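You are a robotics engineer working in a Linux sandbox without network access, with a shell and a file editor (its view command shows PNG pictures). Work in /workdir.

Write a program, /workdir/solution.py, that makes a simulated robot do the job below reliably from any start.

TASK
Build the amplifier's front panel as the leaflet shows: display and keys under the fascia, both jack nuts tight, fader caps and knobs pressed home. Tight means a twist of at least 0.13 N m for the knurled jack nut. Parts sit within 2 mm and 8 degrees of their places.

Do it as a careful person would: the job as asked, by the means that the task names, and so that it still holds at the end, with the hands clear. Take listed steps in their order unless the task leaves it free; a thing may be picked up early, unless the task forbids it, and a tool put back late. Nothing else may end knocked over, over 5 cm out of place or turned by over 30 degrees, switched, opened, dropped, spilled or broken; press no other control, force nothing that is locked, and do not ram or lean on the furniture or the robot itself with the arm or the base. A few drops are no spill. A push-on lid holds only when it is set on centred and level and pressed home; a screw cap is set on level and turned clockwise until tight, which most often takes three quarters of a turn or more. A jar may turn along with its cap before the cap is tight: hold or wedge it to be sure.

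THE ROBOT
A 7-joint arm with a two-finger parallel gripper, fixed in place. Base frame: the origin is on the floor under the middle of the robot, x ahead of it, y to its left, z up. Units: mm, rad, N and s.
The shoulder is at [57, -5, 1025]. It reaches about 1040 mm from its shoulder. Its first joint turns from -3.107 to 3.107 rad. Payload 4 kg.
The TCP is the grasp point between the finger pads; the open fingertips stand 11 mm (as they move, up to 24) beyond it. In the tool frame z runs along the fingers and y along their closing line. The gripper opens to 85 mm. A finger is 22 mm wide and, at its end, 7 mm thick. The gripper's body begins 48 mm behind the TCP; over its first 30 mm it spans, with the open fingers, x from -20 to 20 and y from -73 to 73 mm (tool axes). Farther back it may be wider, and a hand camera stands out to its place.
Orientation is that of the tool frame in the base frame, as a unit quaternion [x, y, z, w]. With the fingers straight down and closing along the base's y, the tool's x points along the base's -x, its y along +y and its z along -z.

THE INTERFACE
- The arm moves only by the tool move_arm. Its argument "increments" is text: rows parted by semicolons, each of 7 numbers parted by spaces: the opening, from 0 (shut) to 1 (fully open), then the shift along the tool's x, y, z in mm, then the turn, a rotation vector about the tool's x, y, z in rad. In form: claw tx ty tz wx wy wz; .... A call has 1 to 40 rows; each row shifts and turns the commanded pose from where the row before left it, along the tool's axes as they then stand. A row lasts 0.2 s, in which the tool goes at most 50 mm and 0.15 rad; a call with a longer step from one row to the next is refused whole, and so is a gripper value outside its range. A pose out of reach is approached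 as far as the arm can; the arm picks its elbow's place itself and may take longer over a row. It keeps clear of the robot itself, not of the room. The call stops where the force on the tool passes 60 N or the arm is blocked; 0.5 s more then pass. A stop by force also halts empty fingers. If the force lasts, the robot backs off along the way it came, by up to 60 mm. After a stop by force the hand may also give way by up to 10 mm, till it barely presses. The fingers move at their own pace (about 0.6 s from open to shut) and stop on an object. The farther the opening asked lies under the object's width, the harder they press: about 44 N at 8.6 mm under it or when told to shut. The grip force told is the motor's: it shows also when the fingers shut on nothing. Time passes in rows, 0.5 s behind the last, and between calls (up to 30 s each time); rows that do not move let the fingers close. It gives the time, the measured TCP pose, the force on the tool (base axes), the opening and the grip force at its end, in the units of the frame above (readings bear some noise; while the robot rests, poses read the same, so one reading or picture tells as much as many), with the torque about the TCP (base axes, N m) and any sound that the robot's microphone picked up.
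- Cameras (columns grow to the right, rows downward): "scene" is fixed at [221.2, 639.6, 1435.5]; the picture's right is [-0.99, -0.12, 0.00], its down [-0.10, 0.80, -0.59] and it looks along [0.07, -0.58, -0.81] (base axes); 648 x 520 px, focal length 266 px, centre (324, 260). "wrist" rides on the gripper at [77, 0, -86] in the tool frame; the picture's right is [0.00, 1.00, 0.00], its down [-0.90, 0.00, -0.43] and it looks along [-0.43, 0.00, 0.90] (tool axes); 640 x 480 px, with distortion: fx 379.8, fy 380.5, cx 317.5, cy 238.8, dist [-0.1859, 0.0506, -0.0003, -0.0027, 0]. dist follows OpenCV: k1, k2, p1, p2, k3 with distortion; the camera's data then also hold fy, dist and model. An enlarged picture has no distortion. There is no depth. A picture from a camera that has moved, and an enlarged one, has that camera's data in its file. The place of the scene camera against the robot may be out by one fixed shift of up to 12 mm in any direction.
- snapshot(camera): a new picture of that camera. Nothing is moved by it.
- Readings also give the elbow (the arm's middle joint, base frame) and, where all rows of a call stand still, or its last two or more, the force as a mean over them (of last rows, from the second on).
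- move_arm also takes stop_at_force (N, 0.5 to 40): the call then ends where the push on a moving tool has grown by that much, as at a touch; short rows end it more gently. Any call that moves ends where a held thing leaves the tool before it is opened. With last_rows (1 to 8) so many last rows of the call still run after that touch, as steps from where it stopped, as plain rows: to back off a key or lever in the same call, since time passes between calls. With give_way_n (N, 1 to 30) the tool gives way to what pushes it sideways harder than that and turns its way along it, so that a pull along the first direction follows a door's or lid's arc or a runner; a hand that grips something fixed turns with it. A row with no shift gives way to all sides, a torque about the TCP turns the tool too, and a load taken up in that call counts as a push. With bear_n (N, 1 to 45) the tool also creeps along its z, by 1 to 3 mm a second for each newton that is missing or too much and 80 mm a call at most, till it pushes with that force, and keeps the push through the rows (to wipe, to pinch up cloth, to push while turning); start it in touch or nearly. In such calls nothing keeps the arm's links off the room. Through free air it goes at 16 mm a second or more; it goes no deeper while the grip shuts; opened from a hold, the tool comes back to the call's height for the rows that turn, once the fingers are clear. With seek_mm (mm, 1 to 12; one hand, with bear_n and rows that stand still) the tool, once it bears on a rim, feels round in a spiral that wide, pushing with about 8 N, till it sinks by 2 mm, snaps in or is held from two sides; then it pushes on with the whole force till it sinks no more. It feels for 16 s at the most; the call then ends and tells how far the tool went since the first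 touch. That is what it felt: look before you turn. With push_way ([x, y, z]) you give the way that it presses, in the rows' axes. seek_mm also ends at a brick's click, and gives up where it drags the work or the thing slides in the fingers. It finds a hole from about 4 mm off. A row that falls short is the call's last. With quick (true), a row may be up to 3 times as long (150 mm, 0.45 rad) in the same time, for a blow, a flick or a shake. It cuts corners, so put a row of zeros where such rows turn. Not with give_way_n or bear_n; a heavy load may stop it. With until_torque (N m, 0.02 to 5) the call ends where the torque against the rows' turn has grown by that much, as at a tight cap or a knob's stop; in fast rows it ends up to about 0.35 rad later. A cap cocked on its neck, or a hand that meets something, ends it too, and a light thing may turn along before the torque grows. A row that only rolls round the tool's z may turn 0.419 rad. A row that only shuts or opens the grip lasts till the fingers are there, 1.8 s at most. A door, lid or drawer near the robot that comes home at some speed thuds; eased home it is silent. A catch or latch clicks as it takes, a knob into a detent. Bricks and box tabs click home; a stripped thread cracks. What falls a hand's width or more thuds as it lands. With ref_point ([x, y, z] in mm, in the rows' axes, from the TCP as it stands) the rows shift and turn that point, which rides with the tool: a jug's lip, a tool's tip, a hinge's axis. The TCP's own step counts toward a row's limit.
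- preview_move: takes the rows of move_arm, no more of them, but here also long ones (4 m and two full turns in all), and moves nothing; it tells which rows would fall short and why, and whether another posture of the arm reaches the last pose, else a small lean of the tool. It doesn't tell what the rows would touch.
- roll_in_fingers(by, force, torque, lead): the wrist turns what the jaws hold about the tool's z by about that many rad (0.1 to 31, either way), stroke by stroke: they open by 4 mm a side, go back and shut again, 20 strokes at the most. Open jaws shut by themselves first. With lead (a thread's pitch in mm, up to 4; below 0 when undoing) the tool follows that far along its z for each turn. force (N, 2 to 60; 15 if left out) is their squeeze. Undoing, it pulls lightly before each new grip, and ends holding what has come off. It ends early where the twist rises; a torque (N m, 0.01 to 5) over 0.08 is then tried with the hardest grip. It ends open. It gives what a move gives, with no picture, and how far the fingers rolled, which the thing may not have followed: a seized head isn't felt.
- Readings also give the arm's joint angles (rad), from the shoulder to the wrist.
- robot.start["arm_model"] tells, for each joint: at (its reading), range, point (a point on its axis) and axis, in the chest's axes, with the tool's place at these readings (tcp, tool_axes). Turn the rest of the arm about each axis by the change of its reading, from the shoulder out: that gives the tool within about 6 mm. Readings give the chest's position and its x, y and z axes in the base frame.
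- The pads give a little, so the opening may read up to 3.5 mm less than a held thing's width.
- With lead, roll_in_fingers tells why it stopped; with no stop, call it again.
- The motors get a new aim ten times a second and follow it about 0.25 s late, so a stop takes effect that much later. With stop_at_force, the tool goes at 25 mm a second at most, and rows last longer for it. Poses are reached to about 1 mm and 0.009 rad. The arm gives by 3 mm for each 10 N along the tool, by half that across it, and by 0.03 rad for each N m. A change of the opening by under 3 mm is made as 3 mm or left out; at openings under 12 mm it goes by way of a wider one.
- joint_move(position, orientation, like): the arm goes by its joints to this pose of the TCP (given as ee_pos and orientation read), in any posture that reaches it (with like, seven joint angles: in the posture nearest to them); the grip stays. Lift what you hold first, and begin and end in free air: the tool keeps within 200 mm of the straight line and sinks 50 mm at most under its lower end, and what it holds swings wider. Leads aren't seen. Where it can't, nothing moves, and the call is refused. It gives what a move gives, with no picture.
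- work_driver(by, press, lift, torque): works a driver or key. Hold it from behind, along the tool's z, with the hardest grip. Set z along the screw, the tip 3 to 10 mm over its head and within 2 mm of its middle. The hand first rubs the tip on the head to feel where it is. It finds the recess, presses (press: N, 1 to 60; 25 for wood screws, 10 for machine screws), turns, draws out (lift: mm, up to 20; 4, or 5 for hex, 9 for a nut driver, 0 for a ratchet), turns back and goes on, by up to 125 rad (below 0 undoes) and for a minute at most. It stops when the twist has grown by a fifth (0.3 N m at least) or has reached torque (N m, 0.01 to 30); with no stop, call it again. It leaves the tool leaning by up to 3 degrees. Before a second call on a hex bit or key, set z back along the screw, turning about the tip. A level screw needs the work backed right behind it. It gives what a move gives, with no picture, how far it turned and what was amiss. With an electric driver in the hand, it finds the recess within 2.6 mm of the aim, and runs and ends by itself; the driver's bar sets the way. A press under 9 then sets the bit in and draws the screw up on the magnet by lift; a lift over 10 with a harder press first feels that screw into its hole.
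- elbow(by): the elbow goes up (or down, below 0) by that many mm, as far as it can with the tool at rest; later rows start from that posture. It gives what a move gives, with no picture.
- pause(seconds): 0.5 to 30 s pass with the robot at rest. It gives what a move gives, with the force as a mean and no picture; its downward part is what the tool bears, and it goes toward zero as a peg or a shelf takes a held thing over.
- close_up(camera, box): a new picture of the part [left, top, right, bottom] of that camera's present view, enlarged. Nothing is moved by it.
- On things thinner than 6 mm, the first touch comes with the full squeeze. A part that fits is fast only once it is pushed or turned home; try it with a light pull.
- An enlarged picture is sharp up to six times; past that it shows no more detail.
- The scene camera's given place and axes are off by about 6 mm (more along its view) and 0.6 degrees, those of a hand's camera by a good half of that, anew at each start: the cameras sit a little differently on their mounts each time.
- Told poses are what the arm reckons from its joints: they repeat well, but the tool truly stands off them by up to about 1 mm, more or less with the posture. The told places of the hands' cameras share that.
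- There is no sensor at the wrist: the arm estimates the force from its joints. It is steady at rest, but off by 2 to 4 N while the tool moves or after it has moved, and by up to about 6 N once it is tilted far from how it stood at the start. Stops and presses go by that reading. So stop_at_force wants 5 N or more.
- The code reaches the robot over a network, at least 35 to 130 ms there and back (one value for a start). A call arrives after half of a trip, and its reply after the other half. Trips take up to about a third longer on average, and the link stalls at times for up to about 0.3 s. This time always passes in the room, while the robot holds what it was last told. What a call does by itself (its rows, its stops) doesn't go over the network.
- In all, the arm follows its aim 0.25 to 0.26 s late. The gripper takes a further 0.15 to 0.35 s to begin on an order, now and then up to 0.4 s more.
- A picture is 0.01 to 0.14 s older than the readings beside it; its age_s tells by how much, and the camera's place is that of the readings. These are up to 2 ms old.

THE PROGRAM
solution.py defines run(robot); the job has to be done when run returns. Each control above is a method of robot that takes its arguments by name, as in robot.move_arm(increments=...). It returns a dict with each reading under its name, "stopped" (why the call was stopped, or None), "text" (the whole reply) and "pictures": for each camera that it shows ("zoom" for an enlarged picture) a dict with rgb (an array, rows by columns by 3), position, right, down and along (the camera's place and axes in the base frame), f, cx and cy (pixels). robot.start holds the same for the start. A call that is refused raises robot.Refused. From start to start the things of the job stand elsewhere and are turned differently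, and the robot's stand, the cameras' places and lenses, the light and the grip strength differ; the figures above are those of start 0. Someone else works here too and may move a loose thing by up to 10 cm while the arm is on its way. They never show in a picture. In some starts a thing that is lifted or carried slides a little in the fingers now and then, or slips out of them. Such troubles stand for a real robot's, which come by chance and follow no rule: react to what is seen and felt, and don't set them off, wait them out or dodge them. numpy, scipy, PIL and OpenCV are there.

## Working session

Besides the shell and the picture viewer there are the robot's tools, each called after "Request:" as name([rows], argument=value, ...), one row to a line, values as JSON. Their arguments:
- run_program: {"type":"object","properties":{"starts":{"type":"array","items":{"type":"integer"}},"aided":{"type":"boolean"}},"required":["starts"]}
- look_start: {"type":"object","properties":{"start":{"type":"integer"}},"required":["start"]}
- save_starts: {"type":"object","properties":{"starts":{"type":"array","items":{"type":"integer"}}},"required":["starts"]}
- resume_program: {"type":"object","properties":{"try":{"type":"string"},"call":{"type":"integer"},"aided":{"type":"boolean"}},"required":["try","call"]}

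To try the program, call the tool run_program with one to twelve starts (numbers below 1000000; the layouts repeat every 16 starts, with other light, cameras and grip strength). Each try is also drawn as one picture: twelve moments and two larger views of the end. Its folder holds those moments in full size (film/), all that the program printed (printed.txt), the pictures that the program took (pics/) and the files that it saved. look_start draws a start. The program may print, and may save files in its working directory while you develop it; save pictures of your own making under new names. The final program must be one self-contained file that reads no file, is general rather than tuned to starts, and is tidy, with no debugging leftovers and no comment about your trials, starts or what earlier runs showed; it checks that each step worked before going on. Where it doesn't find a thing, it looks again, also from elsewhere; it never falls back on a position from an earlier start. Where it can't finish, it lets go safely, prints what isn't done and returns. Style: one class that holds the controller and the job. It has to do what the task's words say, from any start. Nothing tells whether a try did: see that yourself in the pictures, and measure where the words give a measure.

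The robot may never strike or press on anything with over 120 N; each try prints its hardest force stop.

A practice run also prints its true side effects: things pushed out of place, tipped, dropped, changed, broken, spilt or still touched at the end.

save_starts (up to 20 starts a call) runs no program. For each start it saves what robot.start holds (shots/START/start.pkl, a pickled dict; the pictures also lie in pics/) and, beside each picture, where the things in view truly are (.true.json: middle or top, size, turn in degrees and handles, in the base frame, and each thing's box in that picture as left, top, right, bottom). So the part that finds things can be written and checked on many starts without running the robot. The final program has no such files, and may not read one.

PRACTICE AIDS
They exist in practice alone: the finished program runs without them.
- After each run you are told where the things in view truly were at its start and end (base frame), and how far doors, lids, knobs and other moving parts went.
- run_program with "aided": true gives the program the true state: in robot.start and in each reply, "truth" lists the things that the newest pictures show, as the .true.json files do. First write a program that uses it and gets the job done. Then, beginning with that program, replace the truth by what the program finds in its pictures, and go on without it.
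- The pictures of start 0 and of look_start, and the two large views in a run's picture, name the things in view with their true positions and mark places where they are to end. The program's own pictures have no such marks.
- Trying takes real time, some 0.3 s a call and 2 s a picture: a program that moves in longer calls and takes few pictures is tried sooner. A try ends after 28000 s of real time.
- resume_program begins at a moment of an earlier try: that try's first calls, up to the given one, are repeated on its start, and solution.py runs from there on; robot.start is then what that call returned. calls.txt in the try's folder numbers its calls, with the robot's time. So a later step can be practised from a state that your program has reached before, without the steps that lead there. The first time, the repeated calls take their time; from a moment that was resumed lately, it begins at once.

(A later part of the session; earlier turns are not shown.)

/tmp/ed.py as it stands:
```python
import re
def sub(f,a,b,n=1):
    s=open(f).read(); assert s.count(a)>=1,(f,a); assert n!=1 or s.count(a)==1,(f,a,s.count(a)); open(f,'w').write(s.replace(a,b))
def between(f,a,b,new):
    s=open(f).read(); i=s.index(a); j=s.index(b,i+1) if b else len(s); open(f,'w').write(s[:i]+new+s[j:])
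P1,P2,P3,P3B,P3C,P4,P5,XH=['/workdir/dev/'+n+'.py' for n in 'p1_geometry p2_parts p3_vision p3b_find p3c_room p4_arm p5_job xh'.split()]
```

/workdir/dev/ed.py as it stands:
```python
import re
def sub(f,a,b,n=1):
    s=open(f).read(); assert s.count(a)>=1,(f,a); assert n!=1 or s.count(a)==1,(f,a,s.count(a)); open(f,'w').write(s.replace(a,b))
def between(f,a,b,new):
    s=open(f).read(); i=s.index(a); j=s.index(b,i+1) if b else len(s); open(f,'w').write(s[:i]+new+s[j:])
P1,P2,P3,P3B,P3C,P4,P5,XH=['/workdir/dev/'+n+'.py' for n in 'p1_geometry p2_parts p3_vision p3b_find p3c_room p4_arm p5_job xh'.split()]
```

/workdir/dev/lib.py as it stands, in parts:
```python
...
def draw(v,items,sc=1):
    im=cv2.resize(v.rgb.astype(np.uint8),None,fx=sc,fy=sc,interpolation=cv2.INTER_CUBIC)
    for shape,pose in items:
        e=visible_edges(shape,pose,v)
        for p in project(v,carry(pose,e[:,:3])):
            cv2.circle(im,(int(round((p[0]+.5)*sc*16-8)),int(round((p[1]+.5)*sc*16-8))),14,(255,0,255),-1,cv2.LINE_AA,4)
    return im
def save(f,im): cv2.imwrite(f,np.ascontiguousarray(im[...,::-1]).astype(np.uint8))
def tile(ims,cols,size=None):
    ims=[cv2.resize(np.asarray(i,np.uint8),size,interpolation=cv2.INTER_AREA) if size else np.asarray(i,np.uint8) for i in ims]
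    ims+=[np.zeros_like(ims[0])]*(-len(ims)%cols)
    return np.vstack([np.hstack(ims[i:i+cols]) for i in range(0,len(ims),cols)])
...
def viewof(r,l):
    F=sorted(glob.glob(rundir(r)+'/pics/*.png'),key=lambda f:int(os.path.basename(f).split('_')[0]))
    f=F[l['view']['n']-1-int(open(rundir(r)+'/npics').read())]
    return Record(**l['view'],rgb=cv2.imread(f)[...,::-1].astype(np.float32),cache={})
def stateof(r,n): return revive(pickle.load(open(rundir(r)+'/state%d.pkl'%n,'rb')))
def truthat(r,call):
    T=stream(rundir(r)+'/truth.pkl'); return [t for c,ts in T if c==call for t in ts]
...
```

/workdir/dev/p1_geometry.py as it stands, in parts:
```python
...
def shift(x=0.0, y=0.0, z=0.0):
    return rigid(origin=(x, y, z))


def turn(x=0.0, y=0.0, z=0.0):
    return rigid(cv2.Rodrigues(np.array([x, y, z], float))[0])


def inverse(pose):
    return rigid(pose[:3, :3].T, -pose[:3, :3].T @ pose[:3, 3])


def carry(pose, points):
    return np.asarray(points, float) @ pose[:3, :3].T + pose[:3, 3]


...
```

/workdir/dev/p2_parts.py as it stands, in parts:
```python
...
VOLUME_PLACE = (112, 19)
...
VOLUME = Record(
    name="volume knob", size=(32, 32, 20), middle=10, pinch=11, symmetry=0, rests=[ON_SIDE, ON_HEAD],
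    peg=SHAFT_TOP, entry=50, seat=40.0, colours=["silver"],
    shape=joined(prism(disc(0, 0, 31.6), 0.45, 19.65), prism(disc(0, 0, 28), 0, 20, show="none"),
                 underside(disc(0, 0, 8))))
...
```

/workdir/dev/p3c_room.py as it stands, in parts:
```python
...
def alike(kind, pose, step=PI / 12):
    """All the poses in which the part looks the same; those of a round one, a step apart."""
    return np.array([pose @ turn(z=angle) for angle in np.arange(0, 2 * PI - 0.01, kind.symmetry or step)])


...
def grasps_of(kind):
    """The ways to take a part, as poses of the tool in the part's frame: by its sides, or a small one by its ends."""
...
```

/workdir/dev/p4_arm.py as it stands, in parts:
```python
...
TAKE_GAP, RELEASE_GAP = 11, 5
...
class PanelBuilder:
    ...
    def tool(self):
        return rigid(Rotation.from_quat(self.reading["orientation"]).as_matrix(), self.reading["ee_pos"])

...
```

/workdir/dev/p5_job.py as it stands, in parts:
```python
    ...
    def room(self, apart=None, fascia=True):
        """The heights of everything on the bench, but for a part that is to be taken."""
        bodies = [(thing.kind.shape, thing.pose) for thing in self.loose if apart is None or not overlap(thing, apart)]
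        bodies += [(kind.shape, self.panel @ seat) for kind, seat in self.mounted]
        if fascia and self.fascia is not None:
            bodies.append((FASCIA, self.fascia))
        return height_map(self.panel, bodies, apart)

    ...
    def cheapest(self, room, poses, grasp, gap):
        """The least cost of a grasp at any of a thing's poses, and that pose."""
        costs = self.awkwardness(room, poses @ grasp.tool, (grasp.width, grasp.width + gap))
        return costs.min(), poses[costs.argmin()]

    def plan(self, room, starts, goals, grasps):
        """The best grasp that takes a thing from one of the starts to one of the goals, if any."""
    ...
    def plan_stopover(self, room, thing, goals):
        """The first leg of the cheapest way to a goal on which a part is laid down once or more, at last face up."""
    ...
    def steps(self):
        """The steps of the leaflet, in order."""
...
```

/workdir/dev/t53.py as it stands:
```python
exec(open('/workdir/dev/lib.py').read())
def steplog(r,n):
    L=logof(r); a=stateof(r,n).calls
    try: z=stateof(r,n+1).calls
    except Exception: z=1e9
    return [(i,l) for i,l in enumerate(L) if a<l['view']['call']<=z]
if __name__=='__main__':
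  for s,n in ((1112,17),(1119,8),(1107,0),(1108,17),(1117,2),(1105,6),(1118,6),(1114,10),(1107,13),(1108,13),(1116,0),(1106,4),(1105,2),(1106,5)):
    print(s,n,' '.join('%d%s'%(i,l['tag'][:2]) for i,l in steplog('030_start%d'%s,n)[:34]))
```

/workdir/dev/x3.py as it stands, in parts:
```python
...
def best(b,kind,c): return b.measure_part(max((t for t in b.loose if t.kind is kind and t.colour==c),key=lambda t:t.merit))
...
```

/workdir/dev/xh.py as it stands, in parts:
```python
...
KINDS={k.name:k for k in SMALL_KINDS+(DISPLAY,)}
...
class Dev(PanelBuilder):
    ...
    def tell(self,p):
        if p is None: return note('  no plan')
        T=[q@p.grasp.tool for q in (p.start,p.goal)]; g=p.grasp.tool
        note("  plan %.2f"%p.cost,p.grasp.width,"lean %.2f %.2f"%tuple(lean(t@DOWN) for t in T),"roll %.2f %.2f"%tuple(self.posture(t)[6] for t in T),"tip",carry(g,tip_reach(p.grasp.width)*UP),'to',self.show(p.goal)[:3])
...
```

View /tmp/a.png

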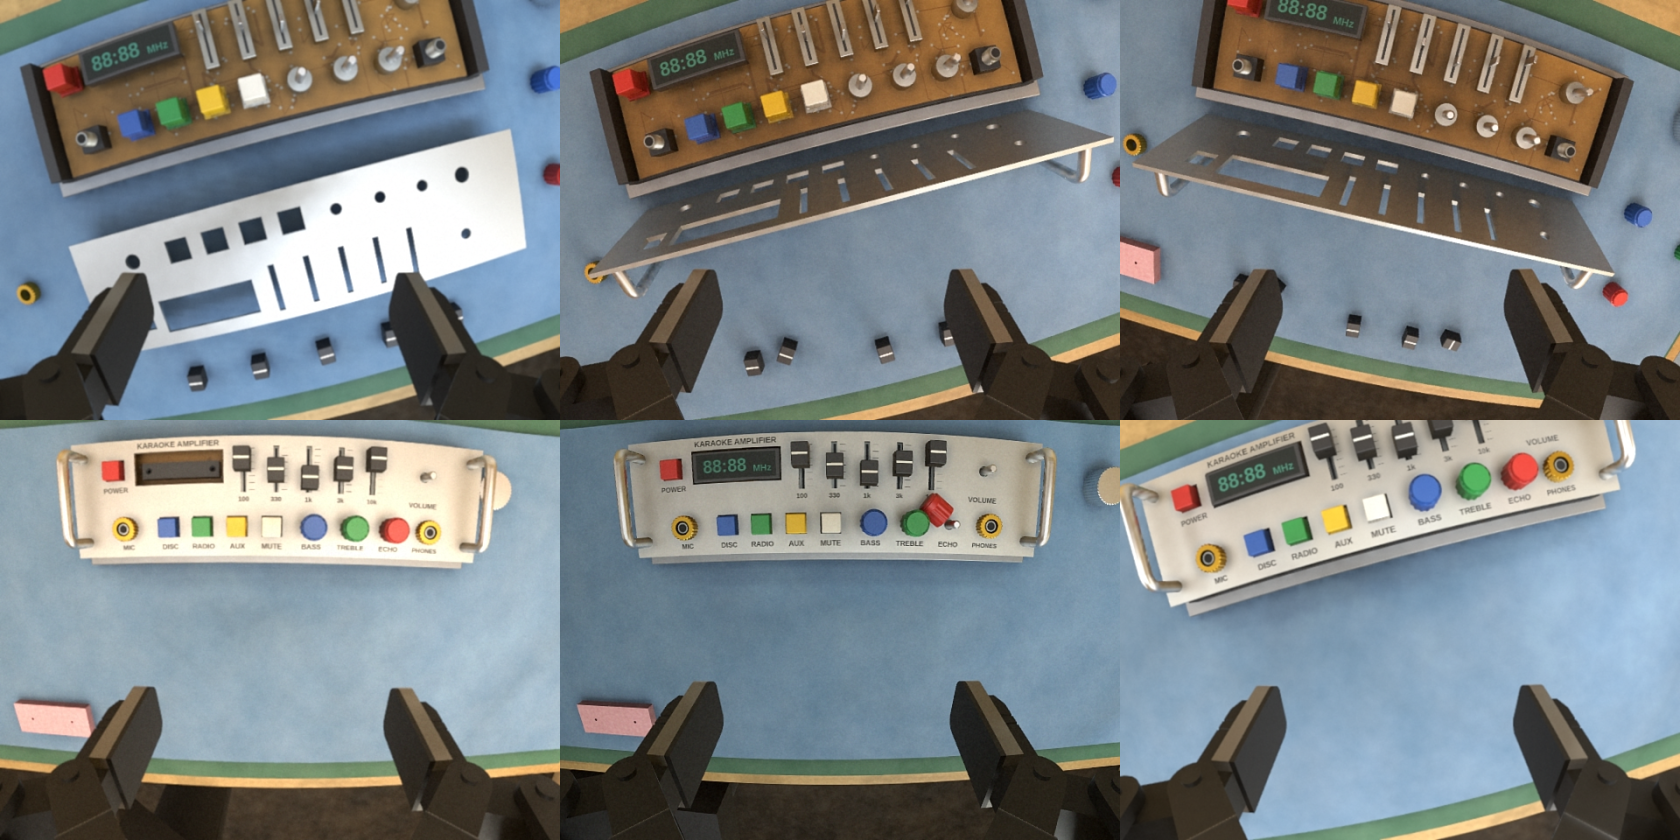

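```bash
cd /workdir; python - <<'E'
exec(open('/workdir/dev/t53.py').read().split("if __name__")[0])
r='037_start1158'; b=stateof(r,17); SL=steplog(r,17)
L=[l for _,l in SL if l['tag']=='survey']; T=[l for _,l in SL if l['tag']=='tumbled']
ims=[viewof(r,L[k]).rgb for k in (0,2,9)]+[draw(viewof(r,l),[(VOLUME.shape,l['pose'])]) for l in T[:3]]
for l in L[:7]:
    for t in truthat(r,l['view']['call']):
        if 'volume' in t['name']: print(carry(inverse(b.panel),t['centre']),t)
save('/tmp/a.png',tile(ims,3,(480,360)))
E
```

```text
(no output)
```

View /tmp/a.png

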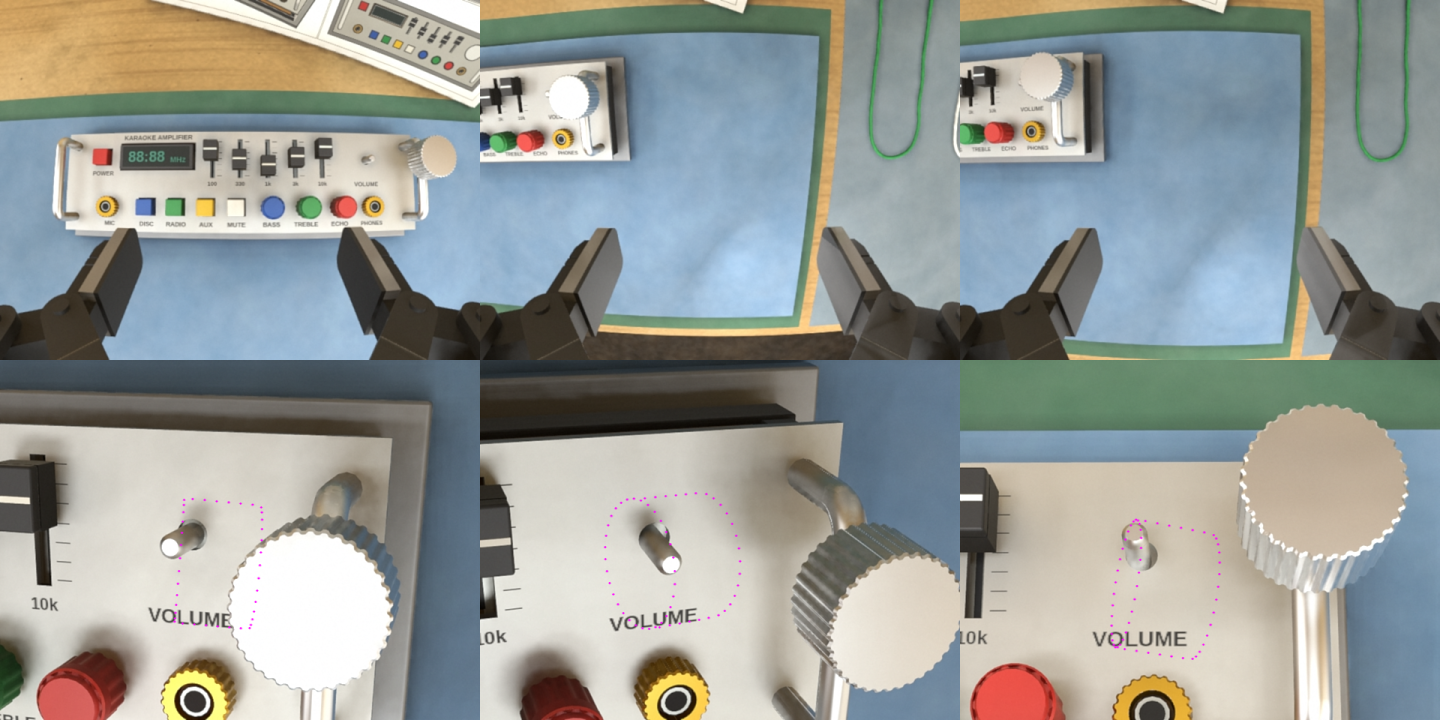

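```bash
cd /workdir; cat > dev/t71.py <<'E'
exec(open('/workdir/dev/lib.py').read())
import sys
def note(*a,**k): pass
runs=['033_start%d'%s for s in (*range(1120,1128),*range(1132,1136))]+['034_start%d'%s for s in range(1128,1132)]
for r in runs[int(sys.argv[1])::2]:
    b=stateof(r,17); b.failed_grips=[]; b.loose=[]; out=[]
    for x,y in ((184.5,18),(187,18),(195,18),(186,-20)):
        thing=Record(kind=VOLUME,pose=b.panel@shift(x,y,0)); room,goals=b.room(thing),alike(VOLUME,b.panel@shift(*VOLUME_PLACE,40))
        p=b.plan(room,alike(VOLUME,thing.pose),goals,grasps_of(VOLUME))
        try: out.append('%.1f'%p.cost if p else 'S%.1f'%b.plan_stopover(room,thing,goals).cost)
        except RuntimeError: out.append('FAIL')
    print(r,*out,flush=True)
E
(python dev/t71.py 0 > /tmp/o1 2>&1 & python dev/t71.py 1 > /tmp/o2 2>&1; wait); cat /tmp/o1 /tmp/o2; sed -n '/== 17 /,$p' runs/037_start1152/notes.txt | grep ^stock
```

```text
033_start1120 1.6 1.3 0.8 0.4
033_start1122 2.2 1.9 0.9 0.6
033_start1124 FAIL FAIL 3.1 1.4
033_start1126 0.2 0.2 0.3 0.2
033_start1132 0.2 0.2 0.2 0.2
033_start1134 FAIL FAIL 3.8 2.3
034_start1128 0.2 0.2 0.2 0.2
034_start1130 0.2 0.2 0.2 0.2
033_start1121 FAIL FAIL 1.8 0.8
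033_start1123 FAIL FAIL FAIL FAIL
033_start1125 0.3 0.3 0.3 0.3
033_start1127 2.7 2.2 1.3 0.6
033_start1133 0.7 0.6 0.5 0.3
033_start1135 0.2 0.2 0.2 0.2
034_start1129 FAIL FAIL FAIL FAIL
034_start1131 FAIL FAIL 3.1 2.2
stock sil-vol(186,18)0.73 bla-fad(178,40)0.39 bla-fad(177,-3)0.30
```

```bash
cd /workdir; python - <<'E'
exec(open('/workdir/dev/ed.py').read())
between(P5,'''        starts, best = alike(kind, thing.pose), Record(cost=np.inf)''','''                if cost + taking < best.cost:''','''        starts, centre, best = alike(kind, thing.pose), shift(z=kind.middle), Record(cost=np.inf)
        # As a last resort the pads come aslant, and rock the part into line as they shut.
        for slant, index, gap in itertools.product((0, -0.12, 0.12, -0.24, 0.24), np.argsort(legs + onward),
                                                   (TAKE_GAP, RELEASE_GAP)):
            cost = legs[index] + onward[index] + (gap < TAKE_GAP) + 100 * abs(slant)
            if cost < best.cost:
                rocking = centre @ turn(*grasps[index].tool[:3, 0] * slant) @ inverse(centre)
                taking, start = self.cheapest(room, starts @ rocking, grasps[index], gap)
''')
E
time (python dev/t71.py 0 > /tmp/o1 2>&1 & python dev/t71.py 1 > /tmp/o2 2>&1; wait); cat /tmp/o1 /tmp/o2 | grep "S\|FAIL"; python - <<'E'
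exec(open('/workdir/dev/t53.py').read().split("if __name__")[0])
for r,n in (('037_start1154',16),('037_start1152',17)):
    b=stateof(r,n); b.loose=[]; l=[l for _,l in steplog(r,n) if l['tag']=='tumbled'][0]; kind=KINDS[l['kind']]
    thing=Record(kind=kind,pose=l['pose']); t=time.time()
    try: b.tell(b.plan_stopover(b.room(thing),thing,alike(kind,b.panel@shift(*b.steps()[n][1].args[-1],40))))
    except RuntimeError as e: print(e)
    print(time.time()-t)
E
```

```text
033_start1124 S16.5 S16.2 3.1 1.4
033_start1134 S17.5 S17.1 3.8 2.3
033_start1121 S15.5 S15.4 1.8 0.8
033_start1123 S28.9 S28.6 S17.2 S16.2
034_start1129 S29.1 S28.8 S18.0 S16.4
034_start1131 S17.5 S17.0 3.1 2.2
the tone knob lies where the hand cannot take it
49.327664613723755
  plan 3.62 32 lean 0.17 0.17 roll -1.05 0.02 tip [-3.65  0.    7.57] to [ 118. -168.    0.]
39.190758228302
real	7m32.105s
user	9m49.124s
sys	0m3.763s
```

```bash
cd /workdir && ls dev && cat dev/final.py && wc -l dev/p*_*.py
```

```text
P_board.pkl
P_fascia.pkl
base.py
brief.py
data5.pkl
ds
e1.py
e2.py
e3.py
e4.py
e5.py
ed.py
final.py
final_v0.py
final_v1.py
fit0.py
g1.py
g2.py
g3.py
harvest.py
lib.py
m.py
mk.sh
mkstate.py
mont.py
old_p3.txt
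p1_geometry.py
p2_parts.py
p3_vision.py
p3b_find.py
p3c_room.py
p4_arm.py
p5_job.py
parts0.pkl
parts5.pkl
recal.py
ref.pkl
res.py
sh2.py
show.py
state.txt
sv
t1.py
t10.py
t11.py
t12.py
t13.py
t14.py
t15.py
t16.py
t17.py
t18.py
t19.py
t2.py
t20.py
t21.py
t22.py
t23.py
t24.py
t25.py
t26.py
t27.py
t28.py
t29.py
t3.py
t30.py
t31.py
t32.py
t4.py
t40.py
t41.py
t42.py
t43.py
t44.py
t5.py
t50.py
t51.py
t52.py
t53.py
t54.py
t55.py
t56.py
t6.py
t60.py
t61.py
t62.py
t63.py
t64.py
t65.py
t66.py
t67.py
t68.py
t69.py
t7.py
t70.py
t71.py
t8.py
t9.py
vis0.py
x1.py
x2.py
x3.py
x4.py
x5.py
x6.py
xa.py
xd.py
xe.py
xf.py
xh.py
xp.py
xr.py
import glob,re,ast
out=[]
for f in sorted(glob.glob('/workdir/dev/p[0-9]*_*.py')):
    for l in open(f).read().split('\n'):
        if l.rstrip().endswith('#D'): continue
        out.append(l.replace('#F ',''))
s='\n'.join(out).rstrip()+'\n\n\ndef run(robot):\n    PanelBuilder(robot).build()\n'
s=re.sub(r'\n{4,}','\n\n\n',s); s=re.sub(r'\n{3,}(    )',r'\n\n\1',s); s=re.sub(r'\n+(# -{20,})',r'\n\n\n\1',s)
ast.parse(s); open('/workdir/solution.py','w').write(s); print(len(s.split('\n')),'lines')
  177 dev/p1_geometry.py
  109 dev/p2_parts.py
  256 dev/p3_vision.py
  347 dev/p3b_find.py
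  111 dev/p3c_room.py
  253 dev/p4_arm.py
  649 dev/p5_job.py
 1902 total
```

```bash
cd /workdir && cat dev/p5_job.py
```

```text
    # ------------------------------------------------------------ finding the parts

    def covers(self):
        """The hulls of the big things on the bench."""
        hulls = moved(prism(oblong(0, 0, 340, 108), 0, 40).hulls + prism(oblong(-243, -218, 94, 40), 0, 11).hulls, self.panel)
        if self.fascia is not None:
            hulls += moved(prism(oblong(0, 0, 326, 94), 0, 8).hulls + FASCIA.hulls, self.fascia)
        return hulls + self.mounted_hulls(self.panel)

    def mounted_hulls(self, panel):
        return [hull for kind, seat in self.mounted for hull in moved(kind.shape.hulls, panel @ seat)]

    def take_stock(self, view, thorough=False):
        """Bring the list of loose parts up to date with a wide view."""
        plan = plan_of(view, self.panel, self.covers())
        seen = things_in(view, plan, thorough)
        self.loose = seen + [thing for thing in self.loose if not appearance(thing.kind, thing.pose, plan).whole
                             and not any(overlap(thing, other) for other in seen)]
        return plan

    def survey(self, effort=0):
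        """Look over the whole bench, with each effort from elsewhere; gives the views."""
        self.claw = 1.0
        views = []
        for x, y in ((0, 60), (0, -60), (260, -20), (260, -225), (0, -245), (-260, -225), (-260, -20)):
            self.travel(self.viewpoint(carry(self.panel, (x, y, 0)), 300 - 15 * effort,
                                       -PI / 2 + 0.25 * (0, 0, 1, -1)[effort], 0.55 if y > 0 else (0.15, 0.3)[effort % 2]))
            views.append(self.look())
            keep("survey", views[-1])  #D
        if not self.covered:
            found = fascia_in(views, rough_fascia(views, self.panel))
            note("fascia %.2f" % found.support, self.show(found.pose))  #D
            self.fascia = found.pose if found.support > 0.55 else None
        if not self.mounted:
            self.display = rough_display(views, self.panel)
        for view in views:
            self.take_stock(view, effort > 0)
            view.cache.clear()
        note("stock", self.stock())  #D
        return views

    def inspect(self, guess):
        """Look closely at a guessed part and at its neighbours; gives the parts that are truly there."""
        point = middle_of(guess)
        self.claw = 1.0
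        self.travel(self.viewpoint(point, 215, rise=0.0))
        view = self.look()
        keep("wide", view)  #D
        plan = self.take_stock(view)
        guesses = [guess] + [thing for thing in self.loose if np.linalg.norm(middle_of(thing) - point) < 50]
        things = []
        for index, guess in enumerate(guesses):
            if not any(overlap(guess, thing) for thing in things):
                self.loose = [thing for thing in self.loose if not overlap(guess, thing)]
                view = self.look(middle_of(guess), 75)
                thing = identify(guess, view, plan)
                keep("close", view, **(dict(kind=thing.kind.name, pose=thing.pose) if thing else {}))  #D
                if thing and not any(overlap(thing, other) for other in things):
                    things.append(thing)
        self.loose += things
        return things

    def find_small(self, kind, colour):
        """Inspect the likeliest places for a part, until it is found."""
        tried = []
        for _ in range(5):
            guesses = [thing for thing in self.loose if not any(overlap(thing, other) for other in tried)
                       and thing.colour == colour]
            if not guesses:
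                break
            tried.append(max(guesses, key=lambda thing: thing.merit + (thing.kind is kind)))
            for thing in self.inspect(tried[-1]):
                if thing.kind is kind and thing.colour == colour:
                    return thing if lean(thing.pose) < 0.3 else self.find_fallen(kind, colour, thing.pose)
        return None

    def views_of(self, point, width, angles=((-PI / 2, -0.1, 0.35), (-PI / 2, -0.1, -0.35), (-PI / 2, 0.65, 0))):
        """Close views of a point from several sides."""
        self.claw = 1.0
        views = []
        for yaw, pitch, roll in angles:
            self.travel(self.viewpoint(point, 230, yaw, pitch, roll))
            views.append(self.look(point, width))
        return views

    def find_display(self, guess):
        """Measure the display near a guess, looking from the front at one whose print does not show."""
        middle = carry(guess, DISPLAY.middle * UP)
        views = self.views_of(middle, 140)
        found = display_in(views, guess)
        for _ in range(2):
            face = found.pose[:3, 2] @ self.panel[:3, :3]
            if found.support < 0.3 or face[2] < -0.5 or lettering(found.pose, views) > 0.1:
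                break
            fronts = [(math.atan2(-face[1], -face[0]) + aside, -0.2, 0) for aside in span(0.6, 0.3)]
            views += self.views_of(middle, 140, [min(fronts, key=lambda a: self.strain(self.viewpoint(middle, 230, *a)))])
            found = display_in(views, guess)
        note("display %.2f" % found.support, self.show(found.pose))  #D
        for view in views: keep("display", view, kind="display", pose=found.pose, guess=guess)  #D
        thing = Record(kind=DISPLAY, colour="black", pose=found.pose, merit=lettering(found.pose, views))
        return thing if found.support > 0.53 else None

    def find_fallen(self, kind, colour, guess):
        """Measure a small part that may lie anyhow, and on anything, near a guess."""
        views = self.views_of(carry(guess, kind.middle * UP), 110)
        blockers = moved((COVERED_BOARD if self.covered else BOARD).hulls, self.panel) + self.mounted_hulls(self.panel)
        found = tumbled_in(views, kind, guess, blockers)
        thing = Record(kind=kind, colour=colour, pose=right_way_up(kind, found.pose, views, guess), merit=found.support)
        looks = appearance(kind, found.pose, plan_of(self.look(), self.panel, []))
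        mounted = any(overlap(thing, Record(kind=other, pose=self.panel @ seat)) for other, seat in self.mounted)
        note("tumbled %.2f" % found.support, looks.colour, mounted, self.show(thing.pose), "lean %.2f" % lean(thing.pose))  #D
        for view in views: keep("tumbled", view, kind=kind.name, pose=thing.pose, guess=guess)  #D
        likely = found.support > (0.52 if looks.match > 0.2 else 0.65)
        return thing if likely and looks.colour == colour and not mounted else None

    def find_moved(self, kind, colour, seat, views):
        """Look for a part wherever a survey differs from the earlier one, and for a fallen one on its peg too."""
        top = RAIL_TOP + PLATE if self.covered else SWITCH_TOP
        guesses = list(newcomers(kind, colour, self.earlier, views, top, self.mounted_hulls(np.eye(4))))
        for guess in guesses + [self.panel @ seat @ shift(z=8)] * self.fallen:
            thing = self.find_display(guess) if kind is DISPLAY else self.find_fallen(kind, colour, guess)
            if thing:
                return thing
        return None

    def find_listed(self, kind, colour):
        return self.find_display(self.display) if kind is DISPLAY else self.find_small(kind, colour)

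    def find(self, kind, colour, seat):
        """Find a part where it was last seen or, if it is not there or has fallen, anywhere on the bench."""
        thing = None if self.fallen else self.find_listed(kind, colour)
        for effort in range(4):
            thing = thing or self.find_moved(kind, colour, seat, self.survey(effort)) or self.find_listed(kind, colour)
        if not thing:
            raise RuntimeError(f"no {colour} {kind.name} was found")
        return thing

    def panel_in(self, view, blockers=()):
        """Measure the panel frame anew in a view: the job board creeps, and the arm's errors vary by place."""
        controls = joined(BOARD, *[placed(kind.shape, seat) for kind, seat in self.mounted])
        shape = joined(controls, COVER) if self.covered else controls
        rough = search(shape, [self.panel], grid(6, 0.5), [view], 0.5, 300).pose
        near, far = [fit(shape, pose, [view], (1.5, 1.5, 0.5, 0.003, 0.003, 0.005), (2, 1.5, 1, 0.7), blockers)
                     for pose in (self.panel, rough)]
        found = far if far.support > near.support + 0.1 else near
        note("  panel %.2f" % found.support, found.count, six_of(inverse(self.panel) @ found.pose) * S)  #D
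        keep("panel", view, **{"covered" if self.covered else "board": found.pose})  #D
        if found.support < 0.48:
            return self.panel
        if self.covered:
            # The fascia has play, so the controls and what sits on them have the last word.
            found = fit(controls, found.pose, [view], (0.4, 0.4, 0, 0, 0, 0), (1.5, 1, 0.7),
                        [*moved(COVER.hulls, found.pose), *blockers])
        self.panel = shift(*found.pose[:2, 3], self.panel[2, 3]) @ turn(z=heading(found.pose))
        self.fascia = self.panel @ FASCIA_SEAT if self.covered else self.fascia
        return found.pose

    # ------------------------------------------------------------ taking and setting down

    def room(self, apart=None, fascia=True):
        """The heights of everything on the bench, but for a part that is to be taken."""
        bodies = [(thing.kind.shape, thing.pose) for thing in self.loose if apart is None or not overlap(thing, apart)]
        bodies += [(kind.shape, self.panel @ seat) for kind, seat in self.mounted]
        if fascia and self.fascia is not None:
            bodies.append((FASCIA, self.fascia))
        return height_map(self.panel, bodies, apart)

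    def awkwardness(self, room, tools, openings):
        """The costs of poses of the hand; infinite where it is out of reach or touches something."""
        tools = np.array(tools)
        slants = np.abs(tools[..., 2, 1])
        costs = np.where((slants < 0.4) & (lean(tools) > PI / 2), 2 * slants, np.inf)
        for failed in self.failed_grips:
            costs += 2 * np.all(np.abs(tools - failed) < (0.3, 0.3, 0.3, 8), (-2, -1))
        for cost in (self.strain, lambda poses: crowding(room, poses, openings)):
            possible = costs < np.inf
            if possible.any():
                costs[possible] += cost(tools[possible])
        return costs

    def cheapest(self, room, poses, grasp, gap):
        """The least cost of a grasp at any of a thing's poses, and that pose."""
        costs = self.awkwardness(room, poses @ grasp.tool, (grasp.width, grasp.width + gap))
        return costs.min(), poses[costs.argmin()]

    def plan(self, room, starts, goals, grasps):
        """The best grasp that takes a thing from one of the starts to one of the goals, if any."""
        fingers = np.array([grasp.tool[:3, 2] for grasp in grasps])
        first, last = [np.arccos((-fingers @ np.array(poses)[:, 2, :3].T).max(1).clip(-1, 1)) for poses in (starts, goals)]
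        bounds = first + 2 * last + [grasp.cost for grasp in grasps]
        best = Record(cost=np.inf)
        for index in np.argsort(bounds):
            if bounds[index] > min(best.cost, 5):
                break
            grasp = grasps[index]
            taking, start = self.cheapest(room, starts, grasp, TAKE_GAP)
            if taking < np.inf:
                leaving, goal = self.cheapest(room, goals, grasp, RELEASE_GAP)
                if grasp.cost + taking + 2 * leaving < best.cost:
                    best = Record(cost=grasp.cost + taking + 2 * leaving, grasp=grasp, gap=TAKE_GAP, start=start, goal=goal)
        return best if best.cost < np.inf else None

    def bench_poses(self, room, kind, rests):
        """Poses in which a part may be put down on the job board: by rest, by place, and by those that look alike."""
        places = [self.panel @ shift(*spot) @ turn(z=yaw) for spot in free_spots(room, max(22, kind.size[0] / 2))
                  for yaw in np.arange(0, 2 * PI, PI / 6)]
        return np.array([np.array(places)[:, None] @ alike(kind, resting(kind, rest), PI / 2) for rest in rests])

    def plan_stopover(self, room, thing, goals):
        """The first leg of the cheapest way to a goal on which a part is laid down once or more, at last face up."""
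        kind, grasps = thing.kind, grasps_of(thing.kind)
        face_up = ON_PINS if kind is DISPLAY else [UPRIGHT]
        stops = self.bench_poses(room, kind, face_up + kind.rests)
        at_stops = np.stack([self.awkwardness(room, stops @ grasp.tool, (grasp.width, grasp.width + TAKE_GAP))
                             for grasp in grasps], -1)
        legs = np.array([1 + grasp.cost for grasp in grasps])
        onward = np.array([2 * self.cheapest(room, goals, grasp, RELEASE_GAP)[0] for grasp in grasps])
        to_go = np.full(stops.shape[:2], np.inf)
        for rests in (len(face_up), None, None, None):
            to_go[:rests] = np.minimum(to_go, (at_stops + legs + onward).min((2, 3)))[:rests]
            ways = (2 * at_stops + to_go[..., None, None]).reshape(-1, len(grasps))
            onward = ways.min(0)
        starts, centre, best = alike(kind, thing.pose), shift(z=kind.middle), Record(cost=np.inf)
        # As a last resort the pads come aslant, and rock the part into line as they shut.
        for slant, index, gap in itertools.product((0, -0.12, 0.12, -0.24, 0.24), np.argsort(legs + onward),
                                                   (TAKE_GAP, RELEASE_GAP)):
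            cost = legs[index] + onward[index] + (gap < TAKE_GAP) + 100 * abs(slant)
            if cost < best.cost:
                rocking = centre @ turn(*grasps[index].tool[:3, 0] * slant) @ inverse(centre)
                taking, start = self.cheapest(room, starts @ rocking, grasps[index], gap)
                if cost + taking < best.cost:
                    best = Record(cost=cost + taking, grasp=grasps[index], gap=gap, start=start,
                                  goal=stops.reshape(-1, 4, 4)[ways[:, index].argmin()])
        if best.cost == np.inf:
            raise RuntimeError(f"the {kind.name} lies where the hand cannot take it")
        return best

    @property
    def holding(self):
        return self.load is not None and self.reading["width"] > 0.6 * self.load.width

    def grip(self, tool, grasp):
        """Go down to a pose and shut the fingers; true if they hold something of the right width."""
        opening = self.claw * FULL_OPENING
        if self.settle(shift(z=22) @ tool) and self.move(tool, stride=4, stop_at_force=10):
            self.set_opening(0)
            drift = six_of(inverse(tool) @ self.tool) * [1, 0, 1, 0, 1, 0]
            note("  grip", self.reading["width"], drift * S, self.reading["force"])  #D
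            if abs(self.reading["width"] - grasp.width) < 2.5:
                self.load = Record(kind=None, width=grasp.width, held=inverse(grasp.tool @ motion(drift)))
                return True
            self.set_opening(opening)
        self.failed_grips.append(tool)
        return False

    def take(self, thing, plan):
< truncated lines 258-363 >
....panel @ seat):
                return None
            view = self.look(carry(self.panel @ seat, top * UP), 220, self.reading["width"])
            panel = self.panel_in(view, moved(kind.shape.hulls, view.tool @ self.load.held))
            for offset in offsets:
                line = shift(*offset) @ panel @ seat @ inverse(self.load.held)
                self.hover(shift(z=top + 2.5) @ line)
                if not self.holding:
                    return None
                height = self.push(line, 20 if kind is DISPLAY else 9, entry - 2)
                rubs = self.reading["force"][2] - self.unloaded[2] > 4
                if height < entry + leeway and (rubs or kind is not DISPLAY):
                    return line
                self.ease()
        return None

    def press(self, kind, seat):
        """Press on a part with the shut fingertips until it snaps."""
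        top = self.panel @ seat @ shift(z=kind.size[2])
        poses = [self.leaned_into_reach(top @ pointing_down(yaw) @ shift(z=-tip_reach(0)), top[:3, 3])
                 for yaw in np.arange(0, 2 * PI, PI / 4)]
        line = poses[self.awkwardness(self.room(), shift(z=3) @ poses, (0,)).argmin()]
        self.set_opening(0)
        self.travel(shift(z=16) @ line)
        self.hover(shift(z=9) @ line)
        touches = self.push(line, 32, -3) > -3
        for sink in (0.0, 1.5):
            if touches and not self.snapped:
                self.follow([shift(z=-sink * row) @ self.aim for row in range(10)], bear_n=HARDEST_PRESS,
                            push_way=(-self.aim[2, :3]).tolist())
                note("  hard", self.reading["force"], self.snapped)  #D
        self.ease()
        self.move(shift(z=30) @ self.aim)

    def height_over(self, kind, seat):
        """How high over its seat a part is seen, or None if it is not at its place."""
        self.claw = 1.0
        point = carry(self.panel @ seat, kind.middle * UP)
        self.travel(self.viewpoint(point, 190, pitch=-0.15, rise=0.0))
        view = self.look(point, 130)
        pose = self.panel_in(view, moved(kind.shape.hulls, self.panel @ seat)) @ seat
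        rough = search(kind.shape, [pose], np.outer(np.arange(-1, 7, 0.4), UP), [view], 0.5).pose
        found = fit(kind.shape, rough, [view], (0.3, 0.3, 1, 0.01, 0.01, 0.02), (1, 0.7, 0.5), self.mounted_hulls(self.panel))
        note("  check %.2f" % found.support, six_of(inverse(pose) @ found.pose) * S)  #D
        keep("check", view, kind=kind.name, pose=found.pose)  #D
        self.fallen = bool(found.support < 0.3)
        return None if self.fallen else (found.pose - pose)[2, 3]

    def put_on(self, kind, colour, seat):
        """Fetch a part, turning it over where needed, and leave it on its peg; gives its pose there."""
        short = shift(z=3.5 if kind is DISPLAY else 0)
        for _ in range(12):
            thing = self.find(kind, colour, seat)
            *miss, height = carry(inverse(self.panel @ seat), middle_of(thing))
            if math.hypot(*miss) < 2 and height - kind.middle < kind.entry - kind.seat and lean(thing.pose) < 0.15:
                return thing.pose
            room, goals = self.room(thing), alike(kind, self.panel @ seat @ short)
            face_up = thing.merit > 0.1 if kind is DISPLAY else lean(thing.pose) < 0.3
            plan = self.plan(room, alike(kind, thing.pose), goals, grasps_of(kind)) if face_up else None
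            self.tell(plan)  #D
            if plan is None:
                plan = self.plan_stopover(room, thing, goals)
                self.tell(plan)  #D
                if self.take(thing, plan):
                    self.set_down(plan.goal)
            elif self.take(thing, plan):
                line = self.insert(inverse(self.panel) @ plan.goal @ inverse(short))
                if line is not None:
                    if kind is not NUT and self.load.width < 40:
                        self.push(line, 18 if kind is VOLUME else 30, -1.5)
                    pose = self.tool @ self.load.held
                    self.release()
                    return pose
            self.put_away()
        raise RuntimeError(f"the {kind.name} would not go on")

    def install(self, kind, colour, place):
        """Put on a part that snaps home; one that lies on its seat after two hard presses is home too."""
        seat, height, presses = shift(*place, kind.seat), None, 0
        for _ in range(7):
            if height is None:
                self.snapped, presses = False, 0
                self.put_on(kind, colour, seat)
            else:
                self.press(kind, seat)
                presses += 1
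            height = self.height_over(kind, seat)
            if height is not None and (self.snapped and height < 3.5 or presses > 1 and height < 1.5):
                self.mounted.append((kind, seat))
                return
        raise RuntimeError(f"the {kind.name} did not snap home")

    # ------------------------------------------------------------ the nuts

    def stroke_over(self, axis):
        """The longest clockwise swing round a nut that arm and room allow: its first pose and its angle."""
        room, best = self.room(), Record(merit=0.0)
        for pitch in span(0.3, 0.03):
            poses = [shift(*axis, self.panel[2, 3] + NUT.seat + 7) @ pointing_down(yaw, pitch) @ shift(z=-NUT_GRIP)
                     for yaw in np.arange(2 * PI, -PI, -0.12)]
            costs = self.awkwardness(room, poses, (18, 18 + RELEASE_GAP))
            for count in range(6, 21):
                for first in range(len(poses) - count):
                    merit = count / (1 + costs[first:first + count].mean() + 4 * abs(pitch))
                    if merit > best.merit:
                        best = Record(merit=merit, first=poses[first], angle=0.12 * (count - 1))
        if not best.merit:
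            raise RuntimeError("the hand has no room to turn the nut")
        note("  stroke %.2f" % best.angle, "lean %.2f" % lean(best.first @ DOWN), "roll %.2f" % self.posture(best.first)[6])  #D
        return best.first, best.angle

    def turn_nut(self, first, angle, press=0.0):
        """Open, swing back to the first pose, grip the nut and turn it."""
        def swing(pose, by):
            step = 0.33 if lean(first @ DOWN) + lean(pose @ DOWN) < 1e-6 else 0.14
            return spun(pose, np.linspace(0, by, 1 + math.ceil(abs(by) / step)), NUT_GRIP * UP)

        self.claw = NUT_OPENING / FULL_OPENING
        self.follow(swing(self.aim, six_of(first @ inverse(self.aim))[5]) + [first])
        note("  lag", six_of(inverse(first) @ self.tool) * S, end="")  #D
        if not self.arrived():
            self.settle(first)
        forth = [first] + swing(shift(z=-press) @ first, -angle)
        self.follow([first] + forth, [self.claw] + [0.0] * len(forth))
        note("  turn %.2f" % angle, "w", self.reading["width"], self.reading["finger_force"], self.reading["force"], self.reading["clock"], "twist %.2f" % self.reading["torque"][2])  #D

    def bears_twist(self, first):
        """Whether the nut withstands a slow turn with more than the twist asked for."""
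        self.turn_nut(first, 0.0)
        turned = self.follow(spun(first, -0.1 * np.arange(1, 7), NUT_GRIP * UP), until_torque=TIGHT_TWIST + TWIST_DOUBT)
        note("  tight", (self.reading["stopped"] or "no")[:17].replace("stopped in row ", ""))  #D
        return not turned

    def tighten(self, axis, height):
        """Screw down the nut that stands so high on a jack; true once it bears the twist asked for."""
        first, angle = self.stroke_over(axis)
        self.set_opening(18 + TAKE_GAP)
        self.travel(shift(z=22) @ first)
        self.set_opening(NUT_OPENING)
        tight = False
        if self.settle(shift(z=14) @ first) and self.move(shift(z=height) @ first, stride=4, stop_at_force=10):
            for turns in np.arange(0, height + 3, angle / (2 * PI)):
                self.turn_nut(shift(z=max(0.0, height - 1.2 - turns)) @ first, angle, 1.5 * (turns < 1.3))
                tight = turns > height + 0.7 and self.bears_twist(first) and self.bears_twist(first)
                if tight or self.reading["width"] < 14:
                    break
            self.spy()  #D
            # The wrist springs back from a stop, so the last strokes run on until the pads slip.
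            for _ in range(3 * tight):
                self.turn_nut(first, angle)
            self.spy()  #D
        self.set_opening(NUT_OPENING)
        self.move(shift(z=35) @ self.aim, stride=10)
        return tight

    def install_nut(self, place):
        seat, height = shift(*place, NUT.seat), None
        for _ in range(4):
            if height is None:
                axis, height = carry(self.put_on(NUT, "brass", seat), 4 * UP)[:2], 5.2
            tight = self.tighten(axis, max(height, 1.0))
            height = self.height_over(NUT, seat)
            if tight and height is not None and height < 2:
                self.mounted.append((NUT, seat))
                return
        raise RuntimeError("the nut did not come tight")

    # ------------------------------------------------------------ the fascia

    def fascia_near(self, pose, view, slack):
        found = fit(FASCIA, pose, [view], slack, (5, 4, 3, 2, 1.5, 1, 0.7), frame=view.tool)
        note("  fascia %.2f" % found.support, found.count, six_of(inverse(pose) @ found.pose) * S)  #D
        keep("fascia", view, fascia=found.pose)  #D
        return found.pose if found.support > 0.55 else None

    def carry_fascia(self, *poses):
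        """Move the held fascia through poses and see how it sits in the hand; true if it is still there."""
        self.move(*[pose @ inverse(self.load.held) for pose in poses], stride=15, swing=0.08)
        if self.holding:
            view = self.look(opening=self.reading["width"])
            pose = self.fascia_near(view.tool @ self.load.held, view, (3, 1, 3, 0.02, 0.04, 0.02))
            self.load.held = self.load.held if pose is None else inverse(view.tool) @ pose
        return self.holding

    def plan_fascia(self):
        """The way to take the fascia to its seat or, if it leans too much for that, flatter down in front of it."""
        room = self.room(fascia=False)
        for goal in [FASCIA_SEAT] + [shift(0, -130, 45 * roll) @ turn(x=roll) for roll in np.arange(0, 0.8, 0.1)]:
            plan = self.plan(room, [self.fascia], [self.panel @ goal], fascia_grasps())
            self.tell(plan)  #D
            if plan:
                return plan, goal is FASCIA_SEAT
        raise RuntimeError("the fascia lies where the hand cannot take it")

    def lay_fascia(self):
        """One try at taking the fascia by a handle and lowering it over the controls."""
        plan, direct = self.plan_fascia()
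        tool = plan.grasp.tool
        self.claw = (8 + 2 * TAKE_GAP) / FULL_OPENING
        self.travel(shift(z=45) @ plan.goal @ tool)
        seat = self.panel_in(self.look()) @ FASCIA_SEAT
        self.travel(shift(z=50) @ self.fascia @ tool)
        start = self.fascia_near(self.fascia, self.look(), (2, 2, 1, 0.005, 0.005, 0.005))
        if start is None or not self.grip(start @ tool, plan.grasp):
            return
        level = seat[2, 3] + 45
        lifted = shift(z=level - start[2, 3]) @ start
        if not direct:
            self.carry_fascia(lifted, shift(z=level - plan.goal[2, 3]) @ plan.goal)
            return
        yaw = self.yaw_between(lifted @ tool, seat @ tool)
        turned = [shift(*lifted[:3, 3]) @ turn(z=heading(lifted) + yaw * share) for share in np.linspace(0, 1, 13)]
        if not (self.carry_fascia(lifted) and self.carry_fascia(*turned, shift(z=45) @ seat)):
            return
        for _ in range(4):
            if not self.carry_fascia(shift(z=27) @ seat):
                return
            line = seat @ inverse(self.load.held)
            self.hover(shift(z=23) @ line)
            if self.push(line, 7, -2) < 2:
                break
            self.ease()
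        self.release()

    def fascia_seated(self):
        self.claw = 1.0
        views = []
        for x, pitch in ((-90, -0.15), (90, 0.45)):
            self.travel(self.viewpoint(carry(self.panel, (x, 0, RAIL_TOP)), 190, pitch=pitch))
            views.append(self.look())
        seat = self.panel @ FASCIA_SEAT
        found = fit(FASCIA, seat, views, (2, 2, 4, 0.05, 0.03, 0.01), (5, 4, 3, 2, 1.5, 1, 0.7), self.mounted_hulls(self.panel))
        note("  seated %.2f" % found.support, six_of(inverse(seat) @ found.pose) * S)  #D
        for view in views: keep("seated", view, fascia=found.pose)  #D
        corners = np.c_[oblong(0, 0, 320, 88), np.zeros(4)]
        return found.support > 0.6 and np.abs(carry(found.pose, corners) - carry(seat, corners)).max() < 2.5

    def install_fascia(self):
        for effort in range(5):
            if effort:
                self.survey(effort - 1)
            if self.fascia is not None:
                self.lay_fascia()
                self.put_away()
                if self.fascia_seated():
                    self.fascia, self.covered, self.fallen = self.panel @ FASCIA_SEAT, True, False
                    self.earlier = self.survey()
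                    return
        raise RuntimeError("the fascia would not go on")

    # ------------------------------------------------------------ the job

    def steps(self):
        """The steps of the leaflet, in order."""
        step = functools.partial
        return ([("display", step(self.install, DISPLAY, "black", DISPLAY_PLACE))]
                + [(f"{colour} key", step(self.install, KEY, colour, place)) for colour, place in KEY_PLACES.items()]
                + [("fascia", self.install_fascia)]
                + [(f"nut {n}", step(self.install_nut, place)) for n, place in enumerate(JACK_PLACES, 1)]
                + [(f"fader cap {n}", step(self.install, FADER, "black", place)) for n, place in enumerate(FADER_PLACES, 1)]
                + [(f"{colour} tone knob", step(self.install, TONE, colour, place)) for colour, place in TONE_PLACES.items()]
                + [("volume knob", step(self.install, VOLUME, "silver", VOLUME_PLACE))])

    def withdraw(self):
        if self.panel is not None:
            self.put_away()
            self.travel(self.overview)

    def build(self):
        left = self.steps()
        try:
            if self.panel is None:  #D
                self.prepare()  #D
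            left = left[self.skip:]  #D
            #F self.find_panel()
            #F self.calibrate()
            #F self.earlier = self.survey()
            while left:
                self.checkpoint(left)  #D
                left[0][1]()
                del left[0]
        except (RuntimeError, self.robot.Refused) as trouble:
            print(f"Stopped: {trouble}. Not done: {', '.join(name for name, _ in left)}.")
        else:
            print("The front panel is built.")
        with contextlib.suppress(self.robot.Refused):
            self.withdraw()
```

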